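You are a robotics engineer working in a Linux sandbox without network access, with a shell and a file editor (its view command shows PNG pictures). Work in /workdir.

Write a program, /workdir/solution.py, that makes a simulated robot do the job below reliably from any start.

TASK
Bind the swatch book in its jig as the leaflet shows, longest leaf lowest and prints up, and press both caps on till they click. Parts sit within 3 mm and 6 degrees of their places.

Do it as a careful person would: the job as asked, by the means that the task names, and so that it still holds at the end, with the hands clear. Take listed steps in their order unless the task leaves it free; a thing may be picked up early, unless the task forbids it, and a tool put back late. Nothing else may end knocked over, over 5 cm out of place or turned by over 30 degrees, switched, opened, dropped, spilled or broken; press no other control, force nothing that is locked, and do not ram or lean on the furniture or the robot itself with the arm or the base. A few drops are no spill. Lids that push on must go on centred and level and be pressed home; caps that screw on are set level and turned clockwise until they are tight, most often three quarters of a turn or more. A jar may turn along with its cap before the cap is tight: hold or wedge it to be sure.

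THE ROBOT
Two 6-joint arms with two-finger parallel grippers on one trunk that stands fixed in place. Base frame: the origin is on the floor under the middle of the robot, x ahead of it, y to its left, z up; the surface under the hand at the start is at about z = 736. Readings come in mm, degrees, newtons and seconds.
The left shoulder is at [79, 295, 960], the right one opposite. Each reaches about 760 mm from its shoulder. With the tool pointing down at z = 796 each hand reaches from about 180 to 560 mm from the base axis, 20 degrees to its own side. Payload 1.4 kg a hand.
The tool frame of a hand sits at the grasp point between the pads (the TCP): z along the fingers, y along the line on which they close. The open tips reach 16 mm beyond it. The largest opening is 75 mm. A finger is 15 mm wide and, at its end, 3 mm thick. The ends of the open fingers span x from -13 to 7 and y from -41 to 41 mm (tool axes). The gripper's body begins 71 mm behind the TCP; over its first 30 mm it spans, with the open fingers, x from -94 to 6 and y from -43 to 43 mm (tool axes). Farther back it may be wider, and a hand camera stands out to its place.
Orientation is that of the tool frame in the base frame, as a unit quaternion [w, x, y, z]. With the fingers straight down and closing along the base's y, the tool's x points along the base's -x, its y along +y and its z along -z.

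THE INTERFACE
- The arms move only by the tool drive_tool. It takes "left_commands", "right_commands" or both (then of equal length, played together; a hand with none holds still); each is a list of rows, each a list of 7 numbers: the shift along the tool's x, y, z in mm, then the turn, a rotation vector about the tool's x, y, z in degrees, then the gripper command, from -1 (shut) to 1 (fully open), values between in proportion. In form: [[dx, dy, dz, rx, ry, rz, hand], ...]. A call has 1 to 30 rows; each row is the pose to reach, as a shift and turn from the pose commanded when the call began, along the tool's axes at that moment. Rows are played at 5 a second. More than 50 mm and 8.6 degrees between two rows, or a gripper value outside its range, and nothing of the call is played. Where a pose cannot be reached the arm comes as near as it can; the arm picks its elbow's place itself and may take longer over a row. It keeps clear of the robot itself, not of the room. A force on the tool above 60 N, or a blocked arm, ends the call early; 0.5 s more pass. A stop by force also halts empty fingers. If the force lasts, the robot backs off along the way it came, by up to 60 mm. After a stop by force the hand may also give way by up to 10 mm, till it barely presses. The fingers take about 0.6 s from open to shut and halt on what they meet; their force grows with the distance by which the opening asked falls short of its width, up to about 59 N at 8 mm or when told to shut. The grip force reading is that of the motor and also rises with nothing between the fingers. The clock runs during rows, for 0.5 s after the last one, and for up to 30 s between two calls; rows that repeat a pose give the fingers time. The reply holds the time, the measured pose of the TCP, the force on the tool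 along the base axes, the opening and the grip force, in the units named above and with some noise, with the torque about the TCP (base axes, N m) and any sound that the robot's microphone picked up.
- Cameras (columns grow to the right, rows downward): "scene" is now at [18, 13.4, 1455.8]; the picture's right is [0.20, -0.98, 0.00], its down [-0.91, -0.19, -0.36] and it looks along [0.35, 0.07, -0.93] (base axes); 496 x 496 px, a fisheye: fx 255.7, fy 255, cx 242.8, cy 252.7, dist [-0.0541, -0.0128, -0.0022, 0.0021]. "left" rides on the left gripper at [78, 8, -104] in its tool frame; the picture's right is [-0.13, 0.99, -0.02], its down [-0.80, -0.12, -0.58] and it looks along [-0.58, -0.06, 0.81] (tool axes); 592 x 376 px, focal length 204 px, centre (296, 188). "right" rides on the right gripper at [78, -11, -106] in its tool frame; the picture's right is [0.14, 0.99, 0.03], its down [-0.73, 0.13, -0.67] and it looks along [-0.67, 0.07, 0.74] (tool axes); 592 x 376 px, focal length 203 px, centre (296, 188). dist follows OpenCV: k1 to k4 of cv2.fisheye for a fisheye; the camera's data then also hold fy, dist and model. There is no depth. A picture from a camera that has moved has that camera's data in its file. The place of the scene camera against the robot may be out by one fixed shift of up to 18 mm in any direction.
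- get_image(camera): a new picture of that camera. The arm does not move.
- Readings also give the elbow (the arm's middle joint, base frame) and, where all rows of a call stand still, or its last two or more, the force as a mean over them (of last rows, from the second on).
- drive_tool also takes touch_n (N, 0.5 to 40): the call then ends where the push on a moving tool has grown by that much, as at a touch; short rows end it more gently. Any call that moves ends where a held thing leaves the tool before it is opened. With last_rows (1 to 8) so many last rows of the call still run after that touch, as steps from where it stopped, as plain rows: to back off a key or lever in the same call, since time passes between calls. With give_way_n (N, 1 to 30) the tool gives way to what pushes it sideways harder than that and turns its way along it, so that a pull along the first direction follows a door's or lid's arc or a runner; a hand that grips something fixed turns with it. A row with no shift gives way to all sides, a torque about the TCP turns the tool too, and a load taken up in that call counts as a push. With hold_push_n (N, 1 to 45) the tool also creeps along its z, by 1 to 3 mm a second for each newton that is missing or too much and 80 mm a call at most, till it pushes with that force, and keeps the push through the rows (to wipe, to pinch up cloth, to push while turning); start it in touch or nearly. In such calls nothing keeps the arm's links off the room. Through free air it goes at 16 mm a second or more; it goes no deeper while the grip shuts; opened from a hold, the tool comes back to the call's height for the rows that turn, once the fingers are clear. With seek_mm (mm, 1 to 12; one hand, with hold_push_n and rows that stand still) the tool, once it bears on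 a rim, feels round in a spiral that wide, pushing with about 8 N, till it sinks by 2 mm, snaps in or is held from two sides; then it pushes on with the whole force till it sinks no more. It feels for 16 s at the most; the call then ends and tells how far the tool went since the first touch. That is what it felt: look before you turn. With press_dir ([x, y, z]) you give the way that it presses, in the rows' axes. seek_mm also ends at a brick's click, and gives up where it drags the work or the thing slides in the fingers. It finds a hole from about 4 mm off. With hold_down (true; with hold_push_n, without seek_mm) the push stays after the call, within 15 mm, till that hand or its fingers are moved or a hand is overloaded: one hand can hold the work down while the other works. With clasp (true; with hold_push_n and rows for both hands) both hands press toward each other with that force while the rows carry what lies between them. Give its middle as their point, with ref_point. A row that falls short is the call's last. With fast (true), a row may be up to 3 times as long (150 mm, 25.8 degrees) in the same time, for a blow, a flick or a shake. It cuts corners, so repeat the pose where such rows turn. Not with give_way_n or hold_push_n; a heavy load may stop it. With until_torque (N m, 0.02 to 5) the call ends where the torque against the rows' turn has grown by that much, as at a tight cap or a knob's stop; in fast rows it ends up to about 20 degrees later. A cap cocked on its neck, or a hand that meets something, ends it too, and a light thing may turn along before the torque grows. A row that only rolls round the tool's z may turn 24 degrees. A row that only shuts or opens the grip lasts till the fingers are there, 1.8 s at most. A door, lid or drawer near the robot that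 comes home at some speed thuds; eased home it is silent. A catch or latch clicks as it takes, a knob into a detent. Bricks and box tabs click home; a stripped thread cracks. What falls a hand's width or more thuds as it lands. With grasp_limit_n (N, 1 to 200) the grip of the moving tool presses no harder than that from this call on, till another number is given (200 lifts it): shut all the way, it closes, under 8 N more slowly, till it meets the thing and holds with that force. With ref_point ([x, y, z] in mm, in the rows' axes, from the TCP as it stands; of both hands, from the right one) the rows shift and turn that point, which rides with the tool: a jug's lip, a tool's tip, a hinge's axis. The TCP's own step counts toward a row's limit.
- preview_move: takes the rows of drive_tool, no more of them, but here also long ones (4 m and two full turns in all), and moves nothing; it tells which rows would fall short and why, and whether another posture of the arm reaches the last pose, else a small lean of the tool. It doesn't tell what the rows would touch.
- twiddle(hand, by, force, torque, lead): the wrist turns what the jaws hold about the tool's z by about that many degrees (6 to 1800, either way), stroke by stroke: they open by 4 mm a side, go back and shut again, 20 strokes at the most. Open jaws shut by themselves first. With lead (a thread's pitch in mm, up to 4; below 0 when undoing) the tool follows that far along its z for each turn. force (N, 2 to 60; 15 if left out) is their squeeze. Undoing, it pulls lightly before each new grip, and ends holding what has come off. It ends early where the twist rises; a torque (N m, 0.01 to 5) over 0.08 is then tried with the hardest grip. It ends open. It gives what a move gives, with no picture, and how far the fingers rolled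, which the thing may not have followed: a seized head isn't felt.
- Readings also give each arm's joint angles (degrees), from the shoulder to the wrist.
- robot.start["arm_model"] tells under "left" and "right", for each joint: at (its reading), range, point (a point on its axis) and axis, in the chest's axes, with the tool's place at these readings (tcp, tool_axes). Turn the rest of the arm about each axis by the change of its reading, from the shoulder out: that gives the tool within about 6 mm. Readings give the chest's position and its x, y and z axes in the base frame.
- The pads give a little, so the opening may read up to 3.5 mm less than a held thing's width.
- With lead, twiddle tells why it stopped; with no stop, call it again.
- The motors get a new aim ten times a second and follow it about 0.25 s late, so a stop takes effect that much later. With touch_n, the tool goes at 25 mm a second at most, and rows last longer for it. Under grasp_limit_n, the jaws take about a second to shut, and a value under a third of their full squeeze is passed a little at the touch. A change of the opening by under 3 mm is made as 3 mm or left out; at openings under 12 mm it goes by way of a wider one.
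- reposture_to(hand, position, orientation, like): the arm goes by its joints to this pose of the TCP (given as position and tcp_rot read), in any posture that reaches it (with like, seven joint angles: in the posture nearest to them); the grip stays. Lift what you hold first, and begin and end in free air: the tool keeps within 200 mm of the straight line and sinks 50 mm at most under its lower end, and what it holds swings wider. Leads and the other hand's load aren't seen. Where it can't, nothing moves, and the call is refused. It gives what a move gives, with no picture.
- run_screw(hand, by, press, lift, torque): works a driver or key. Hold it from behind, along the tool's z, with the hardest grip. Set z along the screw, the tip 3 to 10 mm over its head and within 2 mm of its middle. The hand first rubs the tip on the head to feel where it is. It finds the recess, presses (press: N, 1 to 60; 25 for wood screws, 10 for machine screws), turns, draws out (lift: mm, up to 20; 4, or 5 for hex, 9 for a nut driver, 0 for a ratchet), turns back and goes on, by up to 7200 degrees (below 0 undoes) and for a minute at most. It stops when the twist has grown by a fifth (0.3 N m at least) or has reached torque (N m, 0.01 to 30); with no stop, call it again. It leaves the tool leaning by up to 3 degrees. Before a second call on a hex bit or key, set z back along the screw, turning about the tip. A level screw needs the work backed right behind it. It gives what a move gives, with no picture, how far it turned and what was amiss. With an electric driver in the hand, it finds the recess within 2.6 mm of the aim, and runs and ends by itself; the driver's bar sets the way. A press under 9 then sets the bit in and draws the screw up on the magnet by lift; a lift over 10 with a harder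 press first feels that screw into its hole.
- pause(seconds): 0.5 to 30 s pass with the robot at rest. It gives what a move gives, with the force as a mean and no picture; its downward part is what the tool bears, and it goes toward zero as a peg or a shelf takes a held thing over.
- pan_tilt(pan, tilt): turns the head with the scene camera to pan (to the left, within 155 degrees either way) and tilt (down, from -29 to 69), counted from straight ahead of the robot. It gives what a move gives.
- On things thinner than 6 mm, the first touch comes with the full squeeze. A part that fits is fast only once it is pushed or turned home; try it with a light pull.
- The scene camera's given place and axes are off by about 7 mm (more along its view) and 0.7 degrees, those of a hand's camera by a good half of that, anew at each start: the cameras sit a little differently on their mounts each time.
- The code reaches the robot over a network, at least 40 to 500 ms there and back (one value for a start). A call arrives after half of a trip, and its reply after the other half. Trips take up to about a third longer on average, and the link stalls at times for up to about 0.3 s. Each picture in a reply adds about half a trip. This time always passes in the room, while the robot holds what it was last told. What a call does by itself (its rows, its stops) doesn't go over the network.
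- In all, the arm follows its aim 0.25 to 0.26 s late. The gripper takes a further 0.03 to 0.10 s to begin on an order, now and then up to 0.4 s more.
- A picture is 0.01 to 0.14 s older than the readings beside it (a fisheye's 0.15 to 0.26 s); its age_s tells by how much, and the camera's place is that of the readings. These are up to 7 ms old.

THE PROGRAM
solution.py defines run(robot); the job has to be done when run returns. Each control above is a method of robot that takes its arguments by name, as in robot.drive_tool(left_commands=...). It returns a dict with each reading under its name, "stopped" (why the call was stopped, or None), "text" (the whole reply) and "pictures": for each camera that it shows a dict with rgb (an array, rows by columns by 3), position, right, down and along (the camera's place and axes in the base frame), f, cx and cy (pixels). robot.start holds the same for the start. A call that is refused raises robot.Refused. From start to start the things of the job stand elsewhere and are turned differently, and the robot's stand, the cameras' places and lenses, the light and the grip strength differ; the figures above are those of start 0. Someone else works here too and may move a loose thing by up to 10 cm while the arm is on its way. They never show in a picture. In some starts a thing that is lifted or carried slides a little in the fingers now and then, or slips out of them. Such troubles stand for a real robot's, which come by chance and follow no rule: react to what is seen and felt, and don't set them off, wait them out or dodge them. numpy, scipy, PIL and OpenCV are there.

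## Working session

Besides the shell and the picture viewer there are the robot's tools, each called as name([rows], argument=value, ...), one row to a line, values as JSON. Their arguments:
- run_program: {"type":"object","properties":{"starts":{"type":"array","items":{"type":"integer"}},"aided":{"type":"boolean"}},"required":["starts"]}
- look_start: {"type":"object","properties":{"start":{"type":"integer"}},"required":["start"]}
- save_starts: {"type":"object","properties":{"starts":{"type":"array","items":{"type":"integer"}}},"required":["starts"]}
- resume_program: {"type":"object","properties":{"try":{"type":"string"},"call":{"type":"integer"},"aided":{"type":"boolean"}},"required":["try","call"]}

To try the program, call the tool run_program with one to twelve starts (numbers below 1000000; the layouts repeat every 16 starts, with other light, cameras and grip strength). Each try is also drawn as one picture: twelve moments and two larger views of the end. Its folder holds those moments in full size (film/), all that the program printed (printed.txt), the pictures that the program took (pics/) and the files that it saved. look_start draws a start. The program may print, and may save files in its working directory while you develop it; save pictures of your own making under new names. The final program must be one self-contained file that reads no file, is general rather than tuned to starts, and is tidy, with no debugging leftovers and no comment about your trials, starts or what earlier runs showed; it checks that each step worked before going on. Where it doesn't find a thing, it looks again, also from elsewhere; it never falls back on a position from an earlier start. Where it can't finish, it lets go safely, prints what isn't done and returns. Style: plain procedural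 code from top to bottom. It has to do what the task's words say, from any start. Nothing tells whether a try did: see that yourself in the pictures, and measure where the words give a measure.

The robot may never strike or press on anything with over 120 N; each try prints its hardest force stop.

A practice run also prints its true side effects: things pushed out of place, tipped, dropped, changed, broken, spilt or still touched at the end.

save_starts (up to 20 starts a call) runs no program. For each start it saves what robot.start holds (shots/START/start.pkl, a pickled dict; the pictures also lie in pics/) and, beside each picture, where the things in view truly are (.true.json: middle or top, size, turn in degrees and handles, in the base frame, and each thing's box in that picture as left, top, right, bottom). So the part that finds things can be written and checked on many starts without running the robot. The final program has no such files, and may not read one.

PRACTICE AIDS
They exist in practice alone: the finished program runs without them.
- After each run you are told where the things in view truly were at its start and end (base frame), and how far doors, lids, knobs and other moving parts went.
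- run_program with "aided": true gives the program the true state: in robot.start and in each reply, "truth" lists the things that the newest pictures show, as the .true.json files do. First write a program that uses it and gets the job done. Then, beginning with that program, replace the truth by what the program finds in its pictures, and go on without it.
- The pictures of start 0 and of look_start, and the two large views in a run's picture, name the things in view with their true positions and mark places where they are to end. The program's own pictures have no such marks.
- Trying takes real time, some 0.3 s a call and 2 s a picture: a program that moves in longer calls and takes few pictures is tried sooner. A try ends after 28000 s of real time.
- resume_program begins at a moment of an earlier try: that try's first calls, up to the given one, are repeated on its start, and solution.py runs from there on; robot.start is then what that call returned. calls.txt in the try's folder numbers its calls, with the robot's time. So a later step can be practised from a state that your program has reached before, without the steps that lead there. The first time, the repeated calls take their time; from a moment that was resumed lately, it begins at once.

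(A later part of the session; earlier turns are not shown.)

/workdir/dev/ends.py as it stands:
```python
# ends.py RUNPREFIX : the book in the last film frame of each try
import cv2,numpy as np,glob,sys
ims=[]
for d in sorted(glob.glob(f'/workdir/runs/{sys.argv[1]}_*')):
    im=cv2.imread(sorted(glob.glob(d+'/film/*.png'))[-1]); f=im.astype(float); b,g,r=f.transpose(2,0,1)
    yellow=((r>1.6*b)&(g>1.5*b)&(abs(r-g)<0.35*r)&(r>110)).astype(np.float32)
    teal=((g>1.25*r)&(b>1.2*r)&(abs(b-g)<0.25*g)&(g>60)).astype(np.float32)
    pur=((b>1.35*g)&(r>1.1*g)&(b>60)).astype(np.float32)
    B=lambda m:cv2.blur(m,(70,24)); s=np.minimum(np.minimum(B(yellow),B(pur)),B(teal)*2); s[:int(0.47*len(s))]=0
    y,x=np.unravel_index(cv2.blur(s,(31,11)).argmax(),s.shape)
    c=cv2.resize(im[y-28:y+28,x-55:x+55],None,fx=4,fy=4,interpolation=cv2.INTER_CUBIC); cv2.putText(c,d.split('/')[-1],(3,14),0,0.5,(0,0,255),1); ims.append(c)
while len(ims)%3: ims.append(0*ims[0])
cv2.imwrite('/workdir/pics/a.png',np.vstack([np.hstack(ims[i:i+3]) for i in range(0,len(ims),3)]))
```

```bash
cd /workdir && sed -i 's/s\[:int(0.47\*len(s))\]=0/s[:int(0.41*len(s))]=0/' dev/ends.py && python3 dev/ends.py 090; sed -n 620,1080p solution.py
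```

```text
def read(arm, reply):
    hand, side = arm["hand"], SIDE[arm["hand"]]
    swing, lift, _, elbow, pitch, lean, roll = reply[hand + "_joint angles"]
    q = np.array([-side * swing, lift, elbow, pitch, side * (90 - lean), -side * roll])
    q += np.linalg.pinv(slopes(arm, q)[:3]) @ (reply[hand + "_position"] - forward(arm, q)[:3, 3])
    arm.update(joints=q, posture=reply[hand + "_joint angles"], width=reply[hand + "_grip_width"],
               force=reply[hand + "_wrist_force"])
    listen(arm, reply)


def new_arm(robot, hand, heard):
    arm = arm_links(robot.start["arm_model"][hand], robot.start["chest position"])
    arm.update(robot=robot, hand=hand, error=np.zeros(6), kick=np.full((2, 6), 1.25), opening=OPEN, held=None,
               parked=False, adrift=False, hitches=[], heard=heard)
    read(arm, robot.start)
    mount = inv(tool(arm)) @ camera_pose(robot.start["pictures"][hand])
    arm.update(aim=arm["joints"], given_mount=mount, mount=mount, lens=robot.start["pictures"][hand])
    return arm


def tool(arm):
    return forward(arm, arm["joints"] + arm["error"])


def reaches(arm, T, margin=2):
    return joints_for(arm, T, arm["error"])[1] > margin


def strain(arm, T):
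    """The cost of working at a pose: with its elbow nearly straight the arm is hard to steer."""
    return max(0, 62 - joints_for(arm, T, arm["error"])[0][2]) ** 2 / 60


def raised(T, height):
    return pose((0, 0, height)) @ T


def tool_at(place, heading, pitch=0, roll=0):
    """The tool with its fingertips at a place and its camera toward heading; pitch brings the camera overhead."""
    return pose(place, (0, 0, heading)) @ pose(turn=(180 + roll, 0, 0)) @ pose(turn=(0, pitch, 0)) @ pose((0, 0, -TIP))


def heel(T):
    """How far a fingertip's lower corner lies below its middle."""
    return put(T, (0, 0, TIP))[2] - put(T, TIP_CORNERS)[:, 2].min()


def bearing(arm, point):
    return np.degrees(np.arctan2(*(point - arm["base"])[1::-1]))


def leaned(arm, T, pivot, lean):
    """T tipped about a pivot toward the arm, which lets the arm reach farther."""
    return pose(pivot, put(pose(turn=(0, 0, bearing(arm, pivot))), (0, -lean, 0))) @ pose(-pivot) @ T


def commands(arm, rows):
    steps = [inv(forward(arm, arm["aim"])) @ forward(arm, q) for q in rows]
    grip = 2 * arm["opening"] / OPEN - 1
    return {arm["hand"] + "_commands": [np.r_[step[:3, 3], turn_of(step), grip].tolist() for step in steps]}


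def unhindered(arm, T):
    """Whether the arm keeps clear of the robot's own body at a pose and above it, with a little to spare."""
    def clear(height):
        row = joints_for(arm, pose((*(14 * inward / norm(inward)), height)) @ T, arm["error"])[0]
        text = arm["robot"].preview_move(**commands(arm, [row]))["text"]
        return "no clear posture" not in text or "other arm" in text

    if any(norm((T - other)[:2, 3]) < 25 and norm(turn_of(inv(T) @ other)) < 12 for other in arm["hitches"]):
        return False
    x, y = abs(arm["base"][:2])
    inward = [x, np.clip(T[1, 3], -y, y)] - T[:2, 3]
    return T[0, 3] > 340 or all(clear(height) for height in (-8, 48, 20))


def regain_aim(arm):
    """Rows count from the commanded pose. After a call that ended early, command a known one."""
    T = forward(arm, arm["aim"])
    quaternion = np.roll(Rotation.from_matrix(T[:3, :3]).as_quat(), 1)
    try:
        read(arm, arm["robot"].reposture_to(hand=arm["hand"], position=T[:3, 3].tolist(),
                                            orientation=quaternion.tolist(), like=list(arm["posture"])))
        arm["adrift"] = False
    except arm["robot"].Refused as refusal:
        print(f"{arm['hand']} arm: {refusal}")


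def play(arm, aims, hold=0, **options):
    """Command the joints through these angles, in as many rows as that takes."""
    rows = [arm["aim"]]
    for aim in np.clip(np.reshape(aims, (-1, 6)), *RANGE):
        step = inv(forward(arm, rows[-1])) @ forward(arm, aim)
        count = max(norm(step[:3, 3]) / 42, norm(turn_of(step)) / 7.5, abs(aim - rows[-1]).max() / 7.5)
        rows += list(np.linspace(rows[-1], aim, int(count) + 2)[1:])
    rows = rows[1:] + rows[-1:] * hold
    while rows:
        reply = arm["robot"].drive_tool(**commands(arm, rows[:30]), **options)
        read(arm, reply)
        arm.update(aim=rows[:30][-1], parked=False)
        if reply["stopped"] or "out of reach" in reply["text"]:
            arm.update(aim=arm["joints"], adrift=True, hitches=arm["hitches"] + [tool(arm)] * ("body" in reply["text"]))
            raise Setback(reply["stopped"] or "the arm fell short")
        if arm["held"] is not None and arm["width"] < EMPTY:
            raise Setback("it slipped out of the fingers")
        rows = rows[30:]


def follow(arm, poses, hold=0):
    """Bring the tool through these poses, each joint commanded ahead by as much as it trails."""
    last, lead, aims = arm["joints"], arm["aim"] - arm["joints"], []
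    for T in poses:
        q = joints_for(arm, T, arm["error"])[0]
        last, lead = q, np.clip(lead + 12 * (q - last), *TRAIL)
        aims.append(q + lead)
    play(arm, aims, hold)


def between(A, B, part):
    T = A @ pose(turn=part * turn_of(inv(A) @ B))
    T[:3, 3] += part * (B - A)[:3, 3]
    return T


def eased(count):
    return (1 - np.cos(np.linspace(0, np.pi, int(count) + 5)[1:])) / 2


def line(A, B):
    return [between(A, B, part) for part in eased(max(norm((B - A)[:3, 3]) / 15, norm(turn_of(inv(A) @ B)) / 4))]


def lines(poses):
    return [X for A, B in zip(poses, poses[1:]) if norm(A - B) > 1 for X in line(A, B)]


def move(arm, T):
    follow(arm, line(tool(arm), T), 3)


def settle(arm, T):
    """Come down to a pose with every joint taking its run-up."""
    follow(arm, line(tool(arm), forward(arm, joints_for(arm, T)[0] - RUN_UP)), 1)
    move(arm, T)


def swung(arm, T, height):
    """The tool pose T raised by a turn of the shoulder alone."""
    q = joints_for(arm, T)[0]
    q[1] += height / slopes(arm, q)[2, 1]
    return forward(arm, q)


def point_of(arm):
    """What the hand aims with: the thing it holds, or else its fingertips."""
    return pose((0, 0, TIP)) if arm["held"] is None else arm["held"]


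def above(arm, T):
    return ((tool(arm) - T) @ point_of(arm))[2, 3]


def tap_wrist(arm, T, rest, slack):
    """Tap the wrist joints, which stick when moved slowly, till the shoulder alone can bring the tool to T.

    Returns the number of taps."""
    goal = T @ point_of(arm)
    for taps in range(8):
        q, now = arm["joints"], tool(arm) @ point_of(arm)
        J = slopes(arm, q + arm["error"], point_of(arm))[[0, 1, 2, 5]]
        need = np.linalg.solve(J[:, [1, 3, 4, 5]], np.r_[(goal - now)[:3, 3], turn_of(goal @ inv(now))[2]])
        need = np.r_[0, 0, 0, need[1:]]
        if norm(J @ need) < slack + 0.04 * taps:
            break
        need = np.clip(need, -0.6, 0.6) * (abs(need) * np.linalg.norm(J, axis=0) > slack / 2)
        rest, side = np.r_[rest[:3], (q + TRAIL.mean(0))[3:]], ((need > 0).astype(int), range(6))
        play(arm, [rest, rest + np.sign(need) * arm["kick"][side] + 2 * need, rest], 1)
        shortfall = np.sign(need) * np.clip(need + q - arm["joints"], -0.3, 0.3)
        arm["kick"][side] = np.clip(arm["kick"][side] + 0.7 * shortfall, 0.7, 1.9)
    return taps


def take_aim(arm, T, see, slack, rounds=3):
    """Look and tap in turns. see(T) tells by the hand's camera where the tool pose T lies.

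    Returns that pose, and whether the aim is steady."""
    rest = arm["joints"] + TRAIL.mean(0)
    for _ in range(rounds):
        T = see(T)
        taps = tap_wrist(arm, T, rest, slack)
        if taps <= 1:
            break
    return T, taps <= 4


def line_up(arm, T, see, height, slack):
    """Hover this high over the tool pose T, from where the shoulder alone brings the tool to it. Returns T as seen."""
    for _ in range(3):
        settle(arm, swung(arm, T, height))
        T, steady = take_aim(arm, T, see, slack)
        if steady and abs(above(arm, T) - height) < 5:
            break
    return T


def dip(arm, T, depth):
    """Lower the tool by the shoulder to the height of T, and from there straight down.

    The straighter the elbow, the more of that way is lost in the shoulder's friction."""
    fall = above(arm, T) + np.clip((100 - arm["joints"][2]) / 27, -0.7, 2)
    way = [swung(arm, tool(arm), -fall * part) for part in (0.05, 0.1, 0.3, 0.55, 0.8, 1)]
    follow(arm, way + [raised(way[-1], -z) for z in np.linspace(0, depth, int(depth / 2.5) + 2)[1:]], 3)


def way_out(arm, T, height, near):
    """Poses that lead from T up to a height, and to where the hand is free to turn or to swing round the arm's base.

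    It is drawn in for that, but not past x = near."""
    rise, out = max(0, height - T[2, 3]), (T[:3, 3] - arm["base"]) * [1, 1, 0]
    spare = min(T[0, 3] - NEAR, put(T, -arm["tool"])[0] + 75 - NEAR) - 30 * min(2, len(arm["hitches"]))
    top = pose((np.clip(-spare, 0, 0.6 * rise), 0, rise)) @ T
    if spare < 0:
        return [T, top, pose((-spare * (T[2, 3] < height + 110), 0, rise)) @ T]
    spare = np.clip(T[0, 3] - near, 0, spare)
    return [T, top, pose(-out * np.clip(1 - SWING / norm(out), 0, spare / out[0])) @ top]


def arc(arm, A, B):
    """Poses that lead from A round the arm's base to B. A held thing stays level."""
    slants = [inv(pose(X[:3, 3] * [1, 1, 0], (0, 0, heading_of(X)))) @ X for X in (A, B)]
    start, end = (joints_for(arm, X)[0] for X in (A, B))
    poses = []
    for part in eased(abs(end - start).max() / 4):
        X = forward(arm, start + part * (end - start))
        poses.append(pose(X[:3, 3] * [1, 1, 0], (0, 0, heading_of(X))) @ between(*slants, part))
    return poses


def travel(arm, T, height, near=NEAR):
    """Go to a pose by way of a height, with the arm drawn in if that leads far round its base or beyond its reach."""
    if arm["adrift"]:
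        follow(arm, lines(way_out(arm, tool(arm), height + 40, near)), 3)
        regain_aim(arm)
    stays_out = abs(bearing(arm, T[:3, 3]) - bearing(arm, tool(arm)[:3, 3])) < 8
    for limit in np.inf if stays_out else near, near, near - 40, near - 80, NEAR:
        before, after = way_out(arm, tool(arm), height, limit), way_out(arm, T, height, limit)[::-1]
        across = arc(arm, before[-1], after[0])
        if all(reaches(arm, X, 0) for X in (before[-1], *across, after[0])):
            break
    follow(arm, lines(before) + across + lines(after), 3)
    lag = arm["aim"] - arm["joints"]
    if arm["adrift"] or abs(lag - np.clip(lag, *TRAIL)).max() > 1:
        regain_aim(arm)


def grip_to(arm, opening, **options):
    arm["opening"] = min(opening, OPEN)
    play(arm, [arm["aim"]], 1 if opening else 4, **options)


def balanced(view, table):
    view["clear"] = np.pad(view["clear"][2:-2, 2:-2], 2)
    view["colour"] = (view["rgb"] / table_colour(view, table)).astype(np.float32)
    view["wood"] = soft(view, "wood")
    return view


def look(job, arm):
    reply = job["robot"].get_image(camera=arm["hand"])
    view = dict(reply["pictures"][arm["hand"]])
    listen(arm, reply)
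    arm["joints"] = joints_for(arm, camera_pose(view) @ inv(arm["given_mount"]))[0]
    view.update(joints=arm["joints"], pose=tool(arm) @ arm["mount"],
                clear=beside_gripper(view, arm["mount"], arm["width"]))
    return balanced(view, job["table"])


def park(job, arm):
    """Put an arm aside, commanded to just where it rests, as a stop of the other arm would leave it."""
    if not arm["parked"]:
        side = SIDE[arm["hand"]]
        travel(arm, tool_at((200, 500 * side, job["table"] + 200), 180 + 55 * side), job["table"] + 120)
        play(arm, [arm["joints"]])
        arm["parked"] = True


def go(job, arm, T):
    """Travel clear of the things on the table, with the other arm out of the way.

    What is held keeps about as far in from the table's edge as the jig, so that it can't fall to the floor."""
    for other in job["arms"]:
        if other is not arm:
            park(job, other)
    travel(arm, T, job["table"] + 85, NEAR if arm["held"] is None else job["jig"][0, 3] - 40)


def look_down(job, arm, point, heading, height, back=35, pitch=15):
    """A view of a point past the open fingers, from the pose in reach that is most like the one asked for."""
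    choices = itertools.product(range(-12, 61, 3), range(-180, 180, 10))
    for lean, turn in sorted(choices, key=lambda c: 4 * abs(c[0]) + abs(c[1])):
        T = leaned(arm, pose(point, (0, 0, heading + turn)) @ tool_at((-back, 0, height), 0, pitch), point, lean)
        if reaches(arm, T, 3) and unhindered(arm, T):
            arm["opening"] = OPEN
            go(job, arm, T)
            view = look(job, arm)
            view["tinted"] = soft(view, "tinted")
            return view
    raise Setback("out of reach")


def survey(job):
    """The whole table as the head's camera sees it."""
    for arm in job["arms"]:
        park(job, arm)
    view = dict(job["robot"].get_image(camera="scene")["pictures"]["scene"])
    view.update(pose=job["head_error"] @ camera_pose(view), clear=np.ones(view["rgb"].shape[:2], np.float32))
    if job["leaflet"] is not None:
        hide(view["clear"], pixels(view, put(inv(view["pose"]), job["leaflet"])))
    return balanced(view, job["table"])


# ---------------------------------------------------------------- getting to know the place


def find_jig(job):
    for pan, tilt in (0, 60), (20, 55), (-20, 55), (0, 68):
        job["robot"].pan_tilt(pan=pan, tilt=tilt)
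        view = survey(job)
        T = match(view, JIG_BOXES, job["table"] + 8, (200, 750), (-400, 400), range(0, 180, 3), 3)[0][1]
        view["jig"], quality = fit_jig(view, inv(view["pose"]) @ T, (10, 10, 5, 0.3, 0.3, 4), (4, 2))
        if quality > 0.5:
            job["jig"] = levelled(view["pose"] @ view["jig"])
            return view
    raise Setback("the jig was not found")


def look_at_jig(job, arm, turn, height):
    """A list of the one view that shows the jig from this side, or else an empty one."""
    x, y, z = middle = job["jig"][:3, 3]
    try:
        view = look_down(job, arm, middle, 180 + bearing(arm, middle) + turn, height, -10, 8)
    except Setback as setback:
        print(f"looking at the jig: {setback}")
        return []
    T = match(view, JIG_BOXES, z, (x - 50, x + 50), (y - 50, y + 50), heading_of(job["jig"]) + np.arange(-12, 13, 3))
    view["jig"], quality = fit_jig(view, inv(view["pose"]) @ T[0][1], (20, 20, 20, 5, 5, 5), (18, 12, 8, 4, 2))
    return [view] if quality > 0.55 else []


def calibrate(job, scene):
    """The jig is level and of known size: views of it tell by how much each arm's joints and cameras read wrong."""
    middle, sightings = job["jig"][:3, 3], []
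    for arm in job["arms"][::-1]:
        views = []
        for turn, height in (100, 70), (35, 130), (-35, 70), (-100, 130), (0, 100), (70, 100), (-70, 100):
            if len(views) < 4:
                views += look_at_jig(job, arm, turn, height)
        if len(views) < 3:
            raise Setback("the jig was not seen from close by")
        arm["mount"] = fit_mount(views, arm["given_mount"])
        sightings += [(arm, view) for view in views]

    def misfit(x):
        job["jig"] = pose(middle + x[12:15], (0, 0, heading_of(scene["pose"] @ scene["jig"]) + x[15]))
        job["arms"][0]["error"], job["arms"][1]["error"] = x[:6], x[6:12]
        gaps = [inv(job["jig"]) @ forward(arm, view["joints"] + arm["error"]) @ arm["mount"] @ view["jig"]
                for arm, view in sightings]
        spread = 2 * [0.5, 1.6, 2.4, 2.7, 1.4, 2] + [8, 8, 10, 0.5]
        return np.concatenate([np.r_[D[:3, 3] / 2, turn_of(D) / 0.6] for D in gaps] + [x / spread])

    x = least_squares(misfit, np.zeros(16), loss="soft_l1").x
    misfit(x)
    job["table"] = job["jig"][2, 3] - BOARD_THICK
    job["head_error"] = job["jig"] @ inv(levelled(scene["pose"] @ scene["jig"]))
    scene["pose"] = job["head_error"] @ scene["pose"]
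    job["leaflet"] = leaflet_outline(scene, job["table"], heading_of(job["jig"]))


def nearest_arm(job, point):
    return min(job["arms"], key=lambda arm: norm(arm["base"] - point))


def set_size(job, size):
    job["size"] = size
    job["book"][2, 3] = FENCE if size > RECESS else 0


def shift_book(job, x, y):
    """Note that the posts stand here in the jig's frame. Pushed aside, they swing the back cover about its far end."""
    _, home_y, heading = job["home"]
    job["book"] = pose((x, y, job["book"][2, 3]), (0, 0, heading + np.degrees((y - home_y) / (2 * POST_X))))


def middle_of(job, name):
    return np.array([job["size"] * (HEAD - LEAVES[name][0] / 2), 0, 0])


def outline_of(job, name, depth):
    return job["size"] * oblong(HEAD - LEAVES[name][0], HEAD, HALF, -depth)


def seat(job, name):
    """Where a leaf belongs, in the jig's frame."""
    return raised(job["book"], job["size"] * (COVER_THICK + THICK * (1 + list(LEAVES).index(name))))


def tips(job):
    """The point midway between the posts' tips, in the jig's frame."""
    return raised(job["book"], job["size"] * POST_TOP)


def see_tips(job, view, reach=8, anchored=False):
    """Note where the bare posts now stand, since the back cover can shift in the jig.

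    Along the jig that takes a view of its end, unless one from close by has just anchored it."""
    free = job["leaves"] and job["size"] * (POST_TOP - COVER_THICK - THICK * job["leaves"])
    seen, quality = fit_tips(view, job["size"], view["jig"] @ tips(job), reach, free, job["bare"])
    x, y, _ = (inv(view["jig"]) @ seen)[:3, 3]
    if quality > 0.35:
        shift_book(job, x if anchored or shows_end(view, view["jig"]).all() else job["book"][0, 3], y)
    return quality > 0.35


def see_jig(job, arm, view):
    """Find the jig in a view, and note where it lies by this arm's readings in this posture."""
    rise = 3 if arm["jig"] is job["jig"] else 1
    for spread, reaches in ((3, 3, rise, 0.5, 0.5, 0.7), (8, 4)), ((8, 8, 2.5 * rise, 1, 1, 2), (16, 10, 6, 3)):
        view["jig"], quality = fit_jig(view, inv(view["pose"]) @ levelled(arm["jig"]), spread, reaches)
        if quality > 0.7:
            break
    if quality < 0.5:
        raise Setback("the jig is not where it was expected")
    arm["jig"] = view["pose"] @ view["jig"]
    return view


def visit_jig(job, arm, T):
    go(job, arm, T)
    arm["jig"] = job["jig"]
    return see_jig(job, arm, look(job, arm))


def inspect(job, point, height, back):
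    """A view of a point of the jig's frame, with the jig found in it."""
    point = put(job["jig"], point)
    arm = nearest_arm(job, point)
    arm["jig"] = job["jig"]
    return see_jig(job, arm, look_down(job, arm, point, heading_of(job["jig"]), height, back))


def views_of_posts(job):
    """Views of the posts from above, from one place after another."""
    return (inspect(job, tips(job)[:3, 3], height, back) for height, back in ((35, 30), (25, 40), (50, 20)))


def find_posts(job):
    """Measure the back cover and the tips of its posts against the jig, at whichever end of it they stand."""
    for height in 70, 70, 90, 90, 55, 55:
        try:
```

View /workdir/pics/a.png

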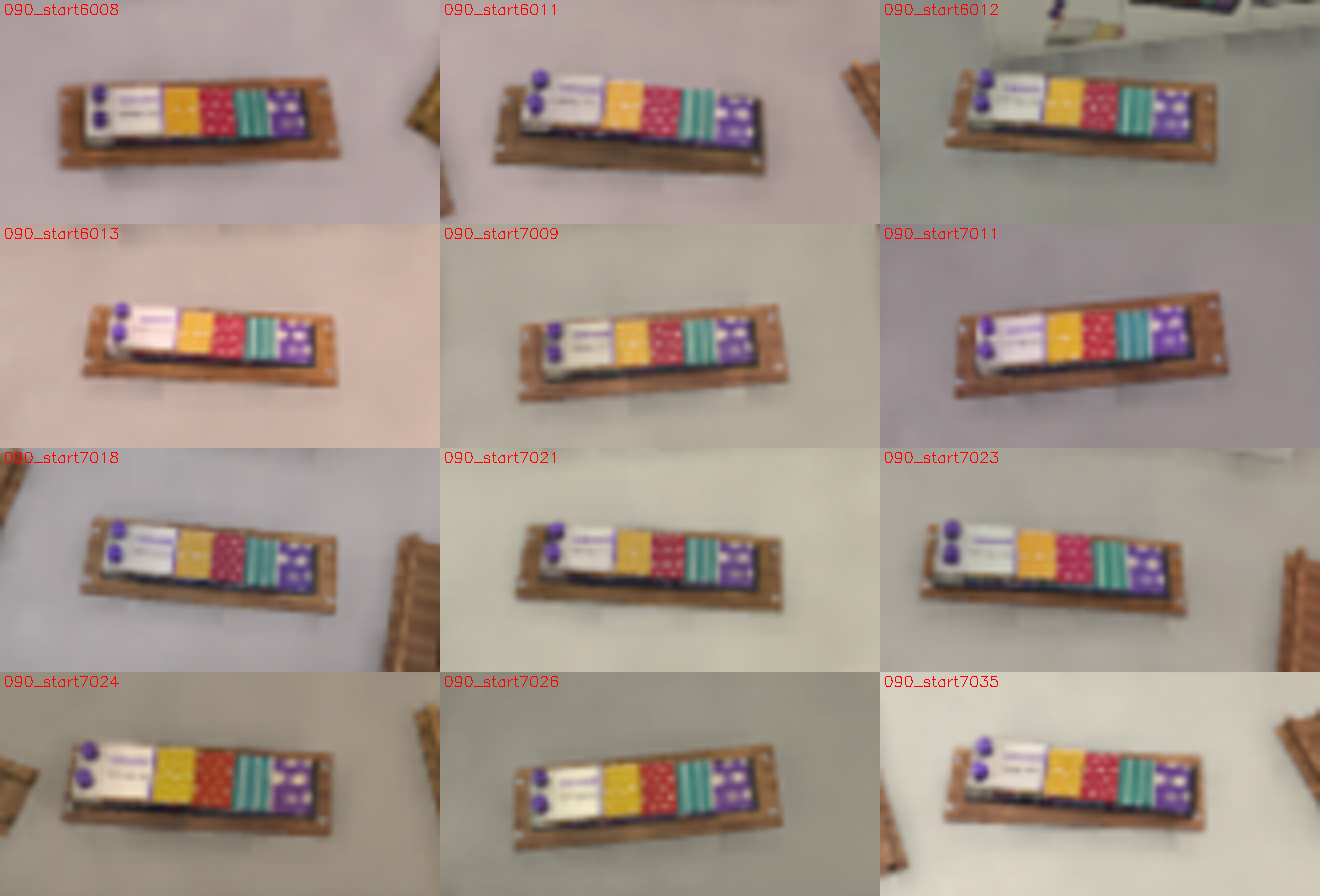

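```bash
cd /workdir && sed -n 1080,1560p solution.py
```

```text
        try:
            cover, size = fit_cover(inspect(job, (POST_X, 0, POST_TOP), height, 45))
            job["book"] = cover @ pose((size * POST_X, 0, 0))
            job["home"] = [*job["book"][:2, 3], heading_of(cover)]
            set_size(job, size)
            if any(see_tips(job, view) for view in views_of_posts(job)):
                job["home"][0] = job["book"][0, 3]
                return
        except Setback as setback:
            print(f"looking for the posts: {setback}")
        job["jig"] = job["jig"] @ pose(turn=(0, 0, 180))
    raise Setback("the posts were not found")


def find_book(job):
    """Measure anew where the book lies, by its uppermost leaf, if a try that failed may have shifted it."""
    jostled, job["jostled"] = job["jostled"], False
    for view in views_of_posts(job) if jostled else ():
        if job["leaves"]:
            name, jig = list(LEAVES)[job["leaves"] - 1], view["pose"] @ view["jig"]
            x, y, z = put(jig @ seat(job, name), middle_of(job, name))
            headings = heading_of(jig @ job["book"]) + np.arange(-14, 15, 2)
            T = match(view, leaf_boxes(name, job["size"]), z, (x - 45, x + 45), (y - 45, y + 45), headings, 2.0)[0][1]
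            seen, quality = fit_leaf(view, name, job["size"], inv(view["pose"]) @ T, 6, [0], 0.3)
            place = inv(view["jig"]) @ seen
            if quality < 0.6:
                continue
            slack = np.clip(heading_of(inv(place) @ job["book"]), -1.5, 1.5)
            job["home"] = [*place[:2, 3], heading_of(place) + slack]
            shift_book(job, *place[:2, 3])
        if see_tips(job, view, 4 if job["leaves"] else 16):
            return


# ---------------------------------------------------------------- taking, setting down and leading onto the posts

HOVER = 7.0  # a thing is lined up this far above the posts' tips
FRONT, FLANK = 170.0, 480.0  # beyond these, ahead or to the side, a thing is clear of the robot's stand
GIVE = 0.85  # the opening reads this much less than a held thing's width


def cheapest(ways):
    return sorted(ways, key=lambda way: way[0])


def first(count, ways):
    return list(itertools.islice(ways, count))


def doubt(job, point, reach):
    """What speaks against a thing lying at a point: that it is out of reach, or has been looked at in vain."""
    beyond = norm((point - nearest_arm(job, point)["base"])[:2]) - reach
    return max(0, beyond) / 100 + 0.15 * sum(norm((point - other)[:2]) < 35 for other in job["searched"])


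def bare_spots(job, corners, headings):
    """(cost, pose) of places on the table close beside the jig where a thing with this outline can be put down."""
    view, half = survey(job), np.array([340, 200])
    x, y = np.meshgrid(*[np.arange(-h, h, 2.0) for h in half])
    uv, seen = plane_pixels(view, *put(job["jig"], np.dstack([x, y, 0 * x - BOARD_THICK])).transpose(2, 0, 1))
    bare = cv2.medianBlur((seen * (sample(likeness(view, "clutter"), uv) < 0.7)).astype(np.uint8), 3)
    room = 2 * cv2.distanceTransform(np.pad(bare[1:-1, 1:-1], 1), cv2.DIST_L2, 5)
    x, y = np.meshgrid(*np.linspace(corners.min(0)[:2], corners.max(0)[:2], 40).T)
    body, spots = np.dstack([x, y, 0 * x]), []
    for along, side, heading in itertools.product(range(-200, 201, 20), (1, -1), headings):
        row = []
        for out in range(80, 161, 4):
            T = pose((along, side * out, -BOARD_THICK), (0, 0, heading)) @ pose(-corners[:4].mean(0))
            margin = sample(room, (put(T, body)[..., :2] + half) / 2, cv2.INTER_LINEAR).min()
            behind = side * inv(job["jig"])[1, 3] < 0
            if margin > 4:
                row.append((25 / min(margin, 25) + abs(along) / 100 + out / 100 + 2 * behind, job["jig"] @ T))
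        spots += cheapest(row)[:1]
    return cheapest(spots)


def works_at(arm, T, margin=2):
    """Whether the hand gets to a pose and just above it, with its camera looking past the robot's stand."""
    x, y, _ = put(T, arm["mount"][:3, 3])
    return (x > FRONT or abs(y) > FLANK) and reaches(arm, T, margin) and reaches(arm, raised(T, 25))


def shunned(job, T):
    """Extra cost for a grip like one that has been tried in vain."""
    return 4 * sum(norm((T - other)[:3, 3]) < 8 and norm(turn_of(inv(T) @ other)) < 25 for other in job["tried"])


def at_posts(job, points):
    """Extra cost for coming near a post, or the cap on it."""
    gaps = put(inv(job["jig"] @ job["book"]), points).reshape(-1, 1, 3) - job["size"] * PAIR
    return 3 * max(0, 15 - np.linalg.norm(gaps[..., :2], axis=2).min())


def occupied(job, view, T, xs, ys):
    """Extra cost for the jig or other things on a grid of points about T."""
    x, y = np.meshgrid(xs, ys)
    points = put(levelled(T), np.dstack([x, y, 0 * x]))
    uv, seen = plane_pixels(view, *points.transpose(2, 0, 1))
    over_jig = (abs(put(inv(job["jig"]), points)[..., :2]) < (BOARD_X, BOARD_Y)).all(2)
    return 60 * np.maximum(over_jig, np.where(seen, sample(view["tinted"], uv), 0.1)).mean() + at_posts(job, points)


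def crowding(job, view, T, half):
    """Extra cost for what lies under the open fingers and their sloping backs, round a thing of this half width."""
    along, across = np.arange(-16 - 60 * max(0, T[2, 0]), 10), np.outer((1, -1), half + np.arange(5, 16))
    return occupied(job, view, T @ pose((0, 0, TIP)), along, across)


def best_reach(job, choices, place):
    """The best arm and choice out of (cost, tool pose in the frame of place, ...)."""
    ways = cheapest((cost + strain(arm, place @ T) + shunned(job, place @ T), arm, T, more) for arm in job["arms"]
                    for cost, T, *more in choices if works_at(arm, raised(place @ T, -8), 4))
    for _, arm, T, more in ways:
        if unhindered(arm, place @ T):
            job["tried"].append(place @ T)
            return arm, T, *more
    raise Setback("out of reach")


def close_in(arm, T, see, slack, floor, extra=0.5, plumb=0):
    """Bring the open fingers down onto a grip, aiming extra below it. From plumb above it they go straight down.

    What the thing lies on may stop them as far above the grip as floor."""
    for _ in range(7):
        top = line_up(arm, raised(T, plumb), lambda X: raised(see(raised(X, -plumb)), plumb), 13, 1.0)
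        dip(arm, raised(top, -extra), plumb)
        T = see(raised(top, -plumb))
        off, high = inv(T) @ tool(arm), above(arm, T)
        highest = max(slack + 0.4, floor + min(extra, 3) if extra > 1.4 else 0)
        if -slack < high < highest and (abs(off[:2, 3]) < (4, 3.5)).all():
            return T
        if extra > 3 and high > slack:
            break
        extra += np.clip(0.5 * high, -1.5, 1.5)
    raise Setback("the fingers did not get into place")


def shove(job, arm, T, see, shift, depth=0):
    """Bring the shut fingers to the tool pose T and straight down by depth, and push what they meet by shift."""
    grip_to(arm, 0)
    go(job, arm, raised(T, 45 - depth))
    T = line_up(arm, see(T), see, 22 - depth, 2.5)
    dip(arm, T, depth)
    T = raised(T, -depth)
    follow(arm, line(T, pose(shift) @ T), 3)
    move(arm, pose(40 * UP - shift / 6) @ tool(arm))


def pinch(arm, width, force):
    """Shut the fingers on a thing of about this width. Returns its measured width."""
    grip_to(arm, 0, grasp_limit_n=force)
    if abs(arm["width"] + GIVE - width) > 3:
        raise Setback("the grip missed")
    return arm["width"] + GIVE


def lift(arm, held):
    """Raise what the fingers grip, which has the pose held in the tool frame."""
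    arm.update(held=held, origin=tool(arm) @ held)
    move(arm, raised(tool(arm), 30))


def let_go(arm, room=13):
    arm["held"] = None
    grip_to(arm, arm["width"] + room)
    move(arm, raised(tool(arm), 45))


def put_down(job, arm, spot):
    go(job, arm, raised(spot @ inv(arm["held"]), 10))
    move(arm, raised(spot @ inv(arm["held"]), -1))
    let_go(arm)


def free_hands(job, place):
    """After a setback, put back what is still held, unless it is on the posts.

    Returns where to look for the thing that was taken at place."""
    for arm in job["arms"]:
        held, arm["held"] = arm["held"], None
        if held is not None:
            grip_to(arm, 0)
            if arm["width"] > EMPTY and arm["origin"] is not None:
                arm["held"] = held
                place = arm["origin"]
                put_down(job, arm, place)
            else:
                place = levelled(tool(arm) @ held)
                place[2, 3] = job["table"] + 15
        if not arm["opening"]:
            let_go(arm)
    return place


def straddle(job, top, depth):
    """Set open fingers on both sides of the book, this deep below a pose in the jig's frame. Returns their arm."""
    def see(_):
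        see_jig(job, arm, look(job, arm))
        return arm["jig"] @ top @ grip

    def see_level(_):
        T = see(None)
        return raised(T, above(arm, T))

    grips = [tool_at((0, 0, 0), turn, pitch) for turn in (0, 180) for pitch in range(-30, 31, 5)]
    arm, grip = best_reach(job, [(heel(grip), raised(grip, heel(grip))) for grip in grips], job["jig"] @ top)
    grip_to(arm, OPEN)
    visit_jig(job, arm, raised(job["jig"] @ top @ grip, 30))
    dip(arm, line_up(arm, arm["jig"] @ top @ grip, see, HOVER + THICK, 1.0), depth)
    short = depth + above(arm, see(None))
    if short > 1.5:
        move(arm, raised(tool(arm), -short))
    take_aim(arm, None, see_level, 0.8)
    return arm


def centre_cover(job):
    """Slide a back cover that juts out over the jig's rim back toward the middle, where the fences still bear it."""
    for _ in range(3):
        middle = pose((-job["size"] * POST_X, 0, job["size"] * COVER_THICK))
        (x, y, z), due = job["book"][:3, 3], job["size"] * POST_X
        if x < due + 6 and abs(y) < 8.5:
            return
        goal = pose((min(x, due + 2), np.clip(y, -3, 3), z), UP * np.clip(heading_of(job["book"]), -1, 1))
        try:
            arm = straddle(job, job["book"] @ middle, 6.5)
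            pinch(arm, 2 * COVER_Y * job["size"], 15)
            move(arm, raised(arm["jig"] @ goal @ inv(arm["jig"] @ job["book"]) @ tool(arm), 3))
        except Setback as setback:
            print(f"back cover: {setback}")
        free_hands(job, None)
        find_posts(job)


def lead_on(job, arm, entry, see_held):
    """Start the held thing onto the posts. entry is its pose at their tips, counted from midway between these."""
    def goal(shift):
        return arm["jig"] @ tips(job) @ entry @ pose(shift) @ inv(arm["held"])

    def see(_):
        see_jig(job, arm, see_held())
        return goal((x, y, 0))

    arm["jig"] = job["jig"]
    go(job, arm, goal((-20, 0, HOVER + 9)))
    for misses, (x, y) in enumerate([(0, 0), (0, 0), (-1.2, 0), (1.2, 0), (0, 1.2), (0, -1.2), (-2.4, 0), (2.4, 0)]):
        seen = see_tips(job, see_jig(job, arm, see_held()), 16 if misses > 1 else 8, anchored=misses > 0)
        if misses > 1 and not seen:
            break
        job["jostled"] = True
        dip(arm, line_up(arm, goal((x, y, 0)), see, HOVER, 0.45), 7)
        off = (tool(arm) - see(None)) @ arm["held"]
        if -5.5 < off[2, 3] < -0.5:
            move(arm, raised(tool(arm), -9 - off[2, 3]))
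            off = (tool(arm) - see(None)) @ arm["held"]
        if off[2, 3] < -4 and norm(off[:2, 3]) < 1 - off[2, 3] / 2:
            arm["origin"] = None
            return
        move(arm, raised(tool(arm), 25))
        move(arm, goal((-20, 0, HOVER + 9)))
    raise Setback("it did not go over the posts")


# ---------------------------------------------------------------- the leaves

BITE = 0.7  # how far the fingertips are to reach below a leaf
PRESS = 10.0  # fingertips that drag a leaf by its top are sent this far below it
RAIL = 24.0  # a rest's rails lie this far from its centre line
FINGER_END = np.vstack([np.linspace(*TIP_CORNERS, 9), np.linspace(TIP_CORNERS[0], FINGER[-1], 25)])


def leaf_guesses(job, name, last):
    """Where a leaf may lie, likeliest first. Wood about it speaks for its rest."""
    if last is not None:
        yield last
    middle = middle_of(job, name)
    boxes = leaf_boxes(name, job["size"]) + [("wood", middle[0] - 45, middle[0] + 45, -60, 60, 0.4)]
    found = match(survey(job), boxes, job["table"] + 18, (FRONT, 720), (-580, 580), range(0, 360, 4), count=25)
    found = cheapest((doubt(job, put(T, middle), 590) - score, T) for score, T in found)[:5]
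    yield from (T for cost, T in found if cost < found[0][0] + 0.35)


def find_leaf(job, name, last):
    """Pose of a leaf, and the view that shows it."""
    for guess in leaf_guesses(job, name, last):
        middle = put(guess, middle_of(job, name))
        arm = nearest_arm(job, middle)
        for height in 100, 60:
            view = look_down(job, arm, middle, heading_of(guess), height, 30 + middle_of(job, name)[0])
            place, quality = spot_leaf(view, name, job["size"], middle, 60)
            if quality > 0.7:
                return place, view
        job["searched"].append(middle)
    raise Setback("not found")


def leaf_grips(job, name):
    """(cost, tool pose in the leaf's frame, whether the camera then looks down through the holes), cheapest first."""
    middle, grips = -middle_of(job, name)[0], []
    stations = [(back, 0) for back in (20, 30, 40, 50, middle) if back < 2 * middle]
    stations += [(back, 0) for back in (middle - 18, middle + 18) if back > 55]
    stations += [(middle, roll) for roll in (4, -4, 8, -8)]
    for (back, roll), turn, pitch in itertools.product(stations, (0, 180), range(-30, 31, 5)):
        depth = BITE + job["size"] * (THICK + HALF * np.sin(np.radians(abs(roll))))
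        cost = max(back - 40, (40 - back) * middle / 35) if back <= 50 else middle - 40 + abs(back - middle) / 2
        cost = cost / 10 + abs(pitch - 9) / 5 + abs(roll) + turn / 30
        sees_holes = turn == roll == 0 and pitch >= -10 and back <= 50
        grips.append((cost, tool_at((-back, 0, -depth), turn, pitch, roll), sees_holes))
    return cheapest(grips)


def blindness(job, arm, hover, grip):
    """The cost of not seeing the far corners of the jig past a leaf that hovers at this pose in the jig's frame."""
    camera = grip @ arm["mount"]
    rays = put(inv(hover), END) - camera[:3, 3]
    crossings = camera[:3, 3] - rays * camera[2, 3] / rays[:, 2:]
    past_leaf = (abs(crossings[:, :2]) > job["size"] * np.array([HEAD, HALF]) + 6).any(1)
    return 2 * sum(~(past_leaf & shows_end(arm["lens"], inv(hover @ camera) @ pose((4, 0, 0))))) ** 2


def binding_grips(job, name):
    """(cost, arm, grip, tilt of the leaf about its length) with which the leaf can be brought over the posts."""
    ways = []
    for arm, (cost, grip, sees_holes) in itertools.product(job["arms"], leaf_grips(job, name)):
        choices = []
        for tilt in range(-10, 11, 2):
            hover = tips(job) @ pose((0, 0, HOVER + THICK), (tilt, 0, 0))
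            if sees_holes and reaches(arm, job["jig"] @ seat(job, name) @ pose(turn=(tilt, 0, 0)) @ grip, 3.5):
                extra = abs(tilt) / 1.5 + strain(arm, job["jig"] @ hover @ grip) + blindness(job, arm, hover, grip)
                choices.append((cost + extra, arm, grip, tilt))
        ways += cheapest(choices)[:1]
    return cheapest(ways)


def lies_low(job, place):
    return place[2, 3] < job["table"] + 13


def on_book(job, T):
    return (abs(put(inv(job["jig"]) @ T, (0, 0, TIP))[:2]) < (BOARD_X, BOARD_Y)).all()


def sidestep(job, view, place, grip):
    """(cost, shift across the leaf) that keeps the open fingers off what stands beside a leaf on the table."""
    return min((abs(y) / 2 + crowding(job, view, place @ pose((0, y, 0)) @ grip, HALF * job["size"]), y)
               for y in (0, 2, -2, 4, -4))


def find_rails(job, name, place, view):
    """Where along a leaf the rails of a rest come out from under it, by the middle of the wood on either side."""
    rails = []
    for side in 1, -1:
        x, y = np.meshgrid(middle_of(job, name)[0] + np.arange(-100, 101), job["size"] * HALF + np.arange(5, 12, 2))
        uv, seen = plane_pixels(view, *put(place, np.dstack([x, side * y, 0 * x - 15])).transpose(2, 0, 1))
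        wood = x[0, (sample(view["wood"], uv) * seen).mean(0) > 0.3]
        if len(wood) > 55:
            rails += [np.median(wood) + job["size"] * rail for rail in (RAIL, -RAIL)]
    return np.array(rails)


def hindrance(job, arm, rails, place, view, grip):
    """Extra cost of a grip: on a flat top a slanted finger gets little hold, and on a rest the rails are in its way."""
    cost = shunned(job, place @ grip) + strain(arm, place @ grip) * 0.8
    if lies_low(job, place) or on_book(job, place @ grip):
        cost += 0.6 * (heel(grip) + 3 * HALF * abs(grip[2, 1])) ** 2
        return cost + (sidestep(job, view, place, grip)[0] if lies_low(job, place) else 0)
    x, _, z = put(grip, FINGER_END).T
    overlap = -job["size"] * THICK - z[(abs(x[:, None] - rails) < 7).any(1)].min(initial=0)
    return cost + (2.5 + overlap / 3) * (overlap > 0.5)


def rated(job, name, place, view, ways):
    """Of ways (cost, arm, grip, ...), those that will do for the leaf where it lies, cheapest first."""
    rails = find_rails(job, name, place, view)
    ways = [(hindrance(job, arm, rails, place, view, grip), cost, arm, grip, *more)
            for cost, arm, grip, *more in ways if works_at(arm, place @ grip)]
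    return cheapest((extra + cost, *way) for extra, cost, *way in ways if extra < 17)


def leaf_picks(job, name, place, view):
    grips = [(cost, arm, grip) for cost, grip, _ in leaf_grips(job, name) for arm in job["arms"]]
    return rated(job, name, place, view, grips)


def plan_leaf(job, name, place, view):
    """(arm, grip, tilt, spot): the leaf goes onto the posts with that tilt, or else to a spot for a new grip."""
    binding = binding_grips(job, name)
    direct = rated(job, name, place, view, binding)
    ways = first(1, ((*way, None) for way in direct if unhindered(way[1], place @ way[2])))
    if binding and (not ways or ways[0][0] > binding[0][0] + 7):
        picks = first(40, (pick for pick in leaf_picks(job, name, place, view) if unhindered(pick[1], place @ pick[2])))
        relays, binding = [], cheapest((cost + 0.6 * heel(way[1]) ** 2, *way) for cost, *way in binding)
        for extra, spot in picks and bare_spots(job, outline_of(job, name, THICK), range(-45, 46, 15)):
            onward = first(1, (way for way in binding if reaches(way[1], spot @ way[2], 7)))
            fitting = first(1, (pick for pick in picks if onward and works_at(pick[1], spot @ pick[2])))
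            relays += [(4 + extra + pick[0] + way[0], spot, pick, way) for pick in fitting for way in onward]
        ways += first(1, ((cost, *pick[1:], 0, spot) for cost, spot, pick, way in cheapest(relays)
                          if unhindered(pick[1], spot @ pick[2]) and unhindered(way[1], spot @ way[2])))
    return cheapest(ways)[0][1:] if ways else None


def see_leaf(job, view, name, guess, least, held=False):
    """Pose of a leaf near a guess. That may stem from the other arm, so a loose leaf is sought to its sides, too."""
    for aside, enough in [(0, least)] + [(15, 0.75), (-15, 0.75)] * (not held):
        seen, quality = leaf_near(view, name, job["size"], inv(view["pose"]) @ guess @ pose((0, aside, 0)), held)
        if quality >= enough:
            return view["pose"] @ seen
    raise Setback("not where it was expected")


def leaf_tracker(job, arm, name, grip, least=0.6):
    """A function that tells by the hand's camera where a tool pose lies that is given in the leaf's frame."""
    return lambda T: see_leaf(job, look(job, arm), name, T @ inv(grip), least) @ grip


def purchases(job, view, T, near, resting):
    """(cost, fingertips' place, run-up) for a push along x from a leaf's middle T: behind its edge, or on top of it."""
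    behind = 0 if resting else occupied(job, view, T, -near - np.arange(5, 25), range(-10, 11))
    back = put(levelled(T), (-15, 0, 0)) - T[:3, 3]
    return [(min(behind, 15 + behind / 3), put(T, (-near, 0, -6 if resting else -3.5 - 10 * abs(T[2, 1]))) + back, 10),
            (15 + 40 * norm(T[2, :2]), put(T, (near - 14, 0, -PRESS)), 10 * resting)]


def pushes(job, name, place, view):
    """(cost, fingertips' place, heading, distance) of pushes after which a leaf may be gripped.

    On a rest it goes along the rails. On the table it should meet nothing and stay near the jig; pushed at its end, it
    can veer away from what it lies against."""
    resting, middle = not lies_low(job, place) and place[2, 2] > 0.995, middle_of(job, name)
    halves = job["size"] * np.array([LEAVES[name][0] / 2, HALF])
    hide(view["tinted"], pixels(view, put(inv(view["pose"]) @ place, outline_of(job, name, 0))), 4)
    moves = [(90, 0, 30), (270, 0, 30)]
    if not resting or on_book(job, place @ pose(middle)):
        moves += [(turn, 0, 50) for turn in (0, 90, 180, 270)]
    if not resting:
        moves += itertools.product((0, 180), (25, -25), [70])
    for turn, veer, distance in moves:
        T = place @ pose(middle, turn * UP)
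        near, wide = halves[::-1] if turn % 180 else halves
        way = levelled(T) @ pose(turn=veer * UP)
        goal = pose(distance * way[:3, 0]) @ levelled(place)
        if put(goal, middle)[0] < (min(T[0, 3], NEAR - 30) if resting else FRONT - 25):
            continue
        cost = next((cost for cost, arm, grip in leaf_picks(job, name, goal, view) if unhindered(arm, goal @ grip)), 45)
        if not resting:
            before, after = (abs(put(inv(job["jig"]) @ X, middle)[1]) for X in (place, goal))
            cost += 2 * occupied(job, view, way, near + np.arange(5, distance), np.arange(-wide, wide))
            cost += max(0, after - max(before, 120)) / 2
        if veer:
            cost += 6 + 2 * occupied(job, view, T, np.arange(-near, near), np.sign(veer) * (wide + np.arange(5, 20)))
        for extra, point, run_up in purchases(job, view, T, near, resting):
            repeats = sum(norm((put(other, TIP * UP) - point)[:2]) < 10 for other in job["tried"])
            yield cost + extra + 14 * repeats, point, heading_of(way), distance + run_up


def out_of_sight(arm, T, points):
    """The share of the points that lie outside the picture of the hand's camera, with the tool at T."""
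    uv = pixels(arm["lens"], put(inv(T @ arm["mount"]), points))
    return (abs(uv / [arm["lens"]["cx"], arm["lens"]["cy"]] - 1) > 0.95).any(1).mean()


def push_leaf(job, name, place, view):
    """Shift a leaf that can't be gripped where it lies with the shut fingers. Returns its new place."""
    arm, marks, choices = nearest_arm(job, place[:3, 3]), put(place, np.r_[outline_of(job, name, 0), PAIR]), []
    for cost, point, heading, distance in pushes(job, name, place, view):
        shift = put(pose(turn=heading * UP), (distance, 0, 0))
        for turn, pitch, roll in itertools.product(range(0, 360, 30), range(-30, 31, 15), range(-50, 51, 10)):
            T = tool_at(point, heading + turn, pitch, roll)
            extra = abs(turn % 180 - 90) / 30 + abs(pitch) / 8 + abs(roll) / 20
            extra += 12 * out_of_sight(arm, raised(T, 22), marks) + 30 * (not works_at(arm, pose(shift) @ T))
            choices.append((cost + extra, T, shift))
    arm, T, shift = best_reach(job, choices, np.eye(4))
    T = raised(T, heel(T) + PRESS)
    shove(job, arm, T, leaf_tracker(job, arm, name, inv(place) @ T, 0.45), shift, PRESS)
    return pose(shift) @ place


def gauge(job, arm):
    """Pinch a leaf, whose width tells the size of the set."""
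    job["widths"].append(pinch(arm, 2 * HALF * job["size"], 25))
    set_size(job, np.median(job["widths"]) / (2 * HALF))
```

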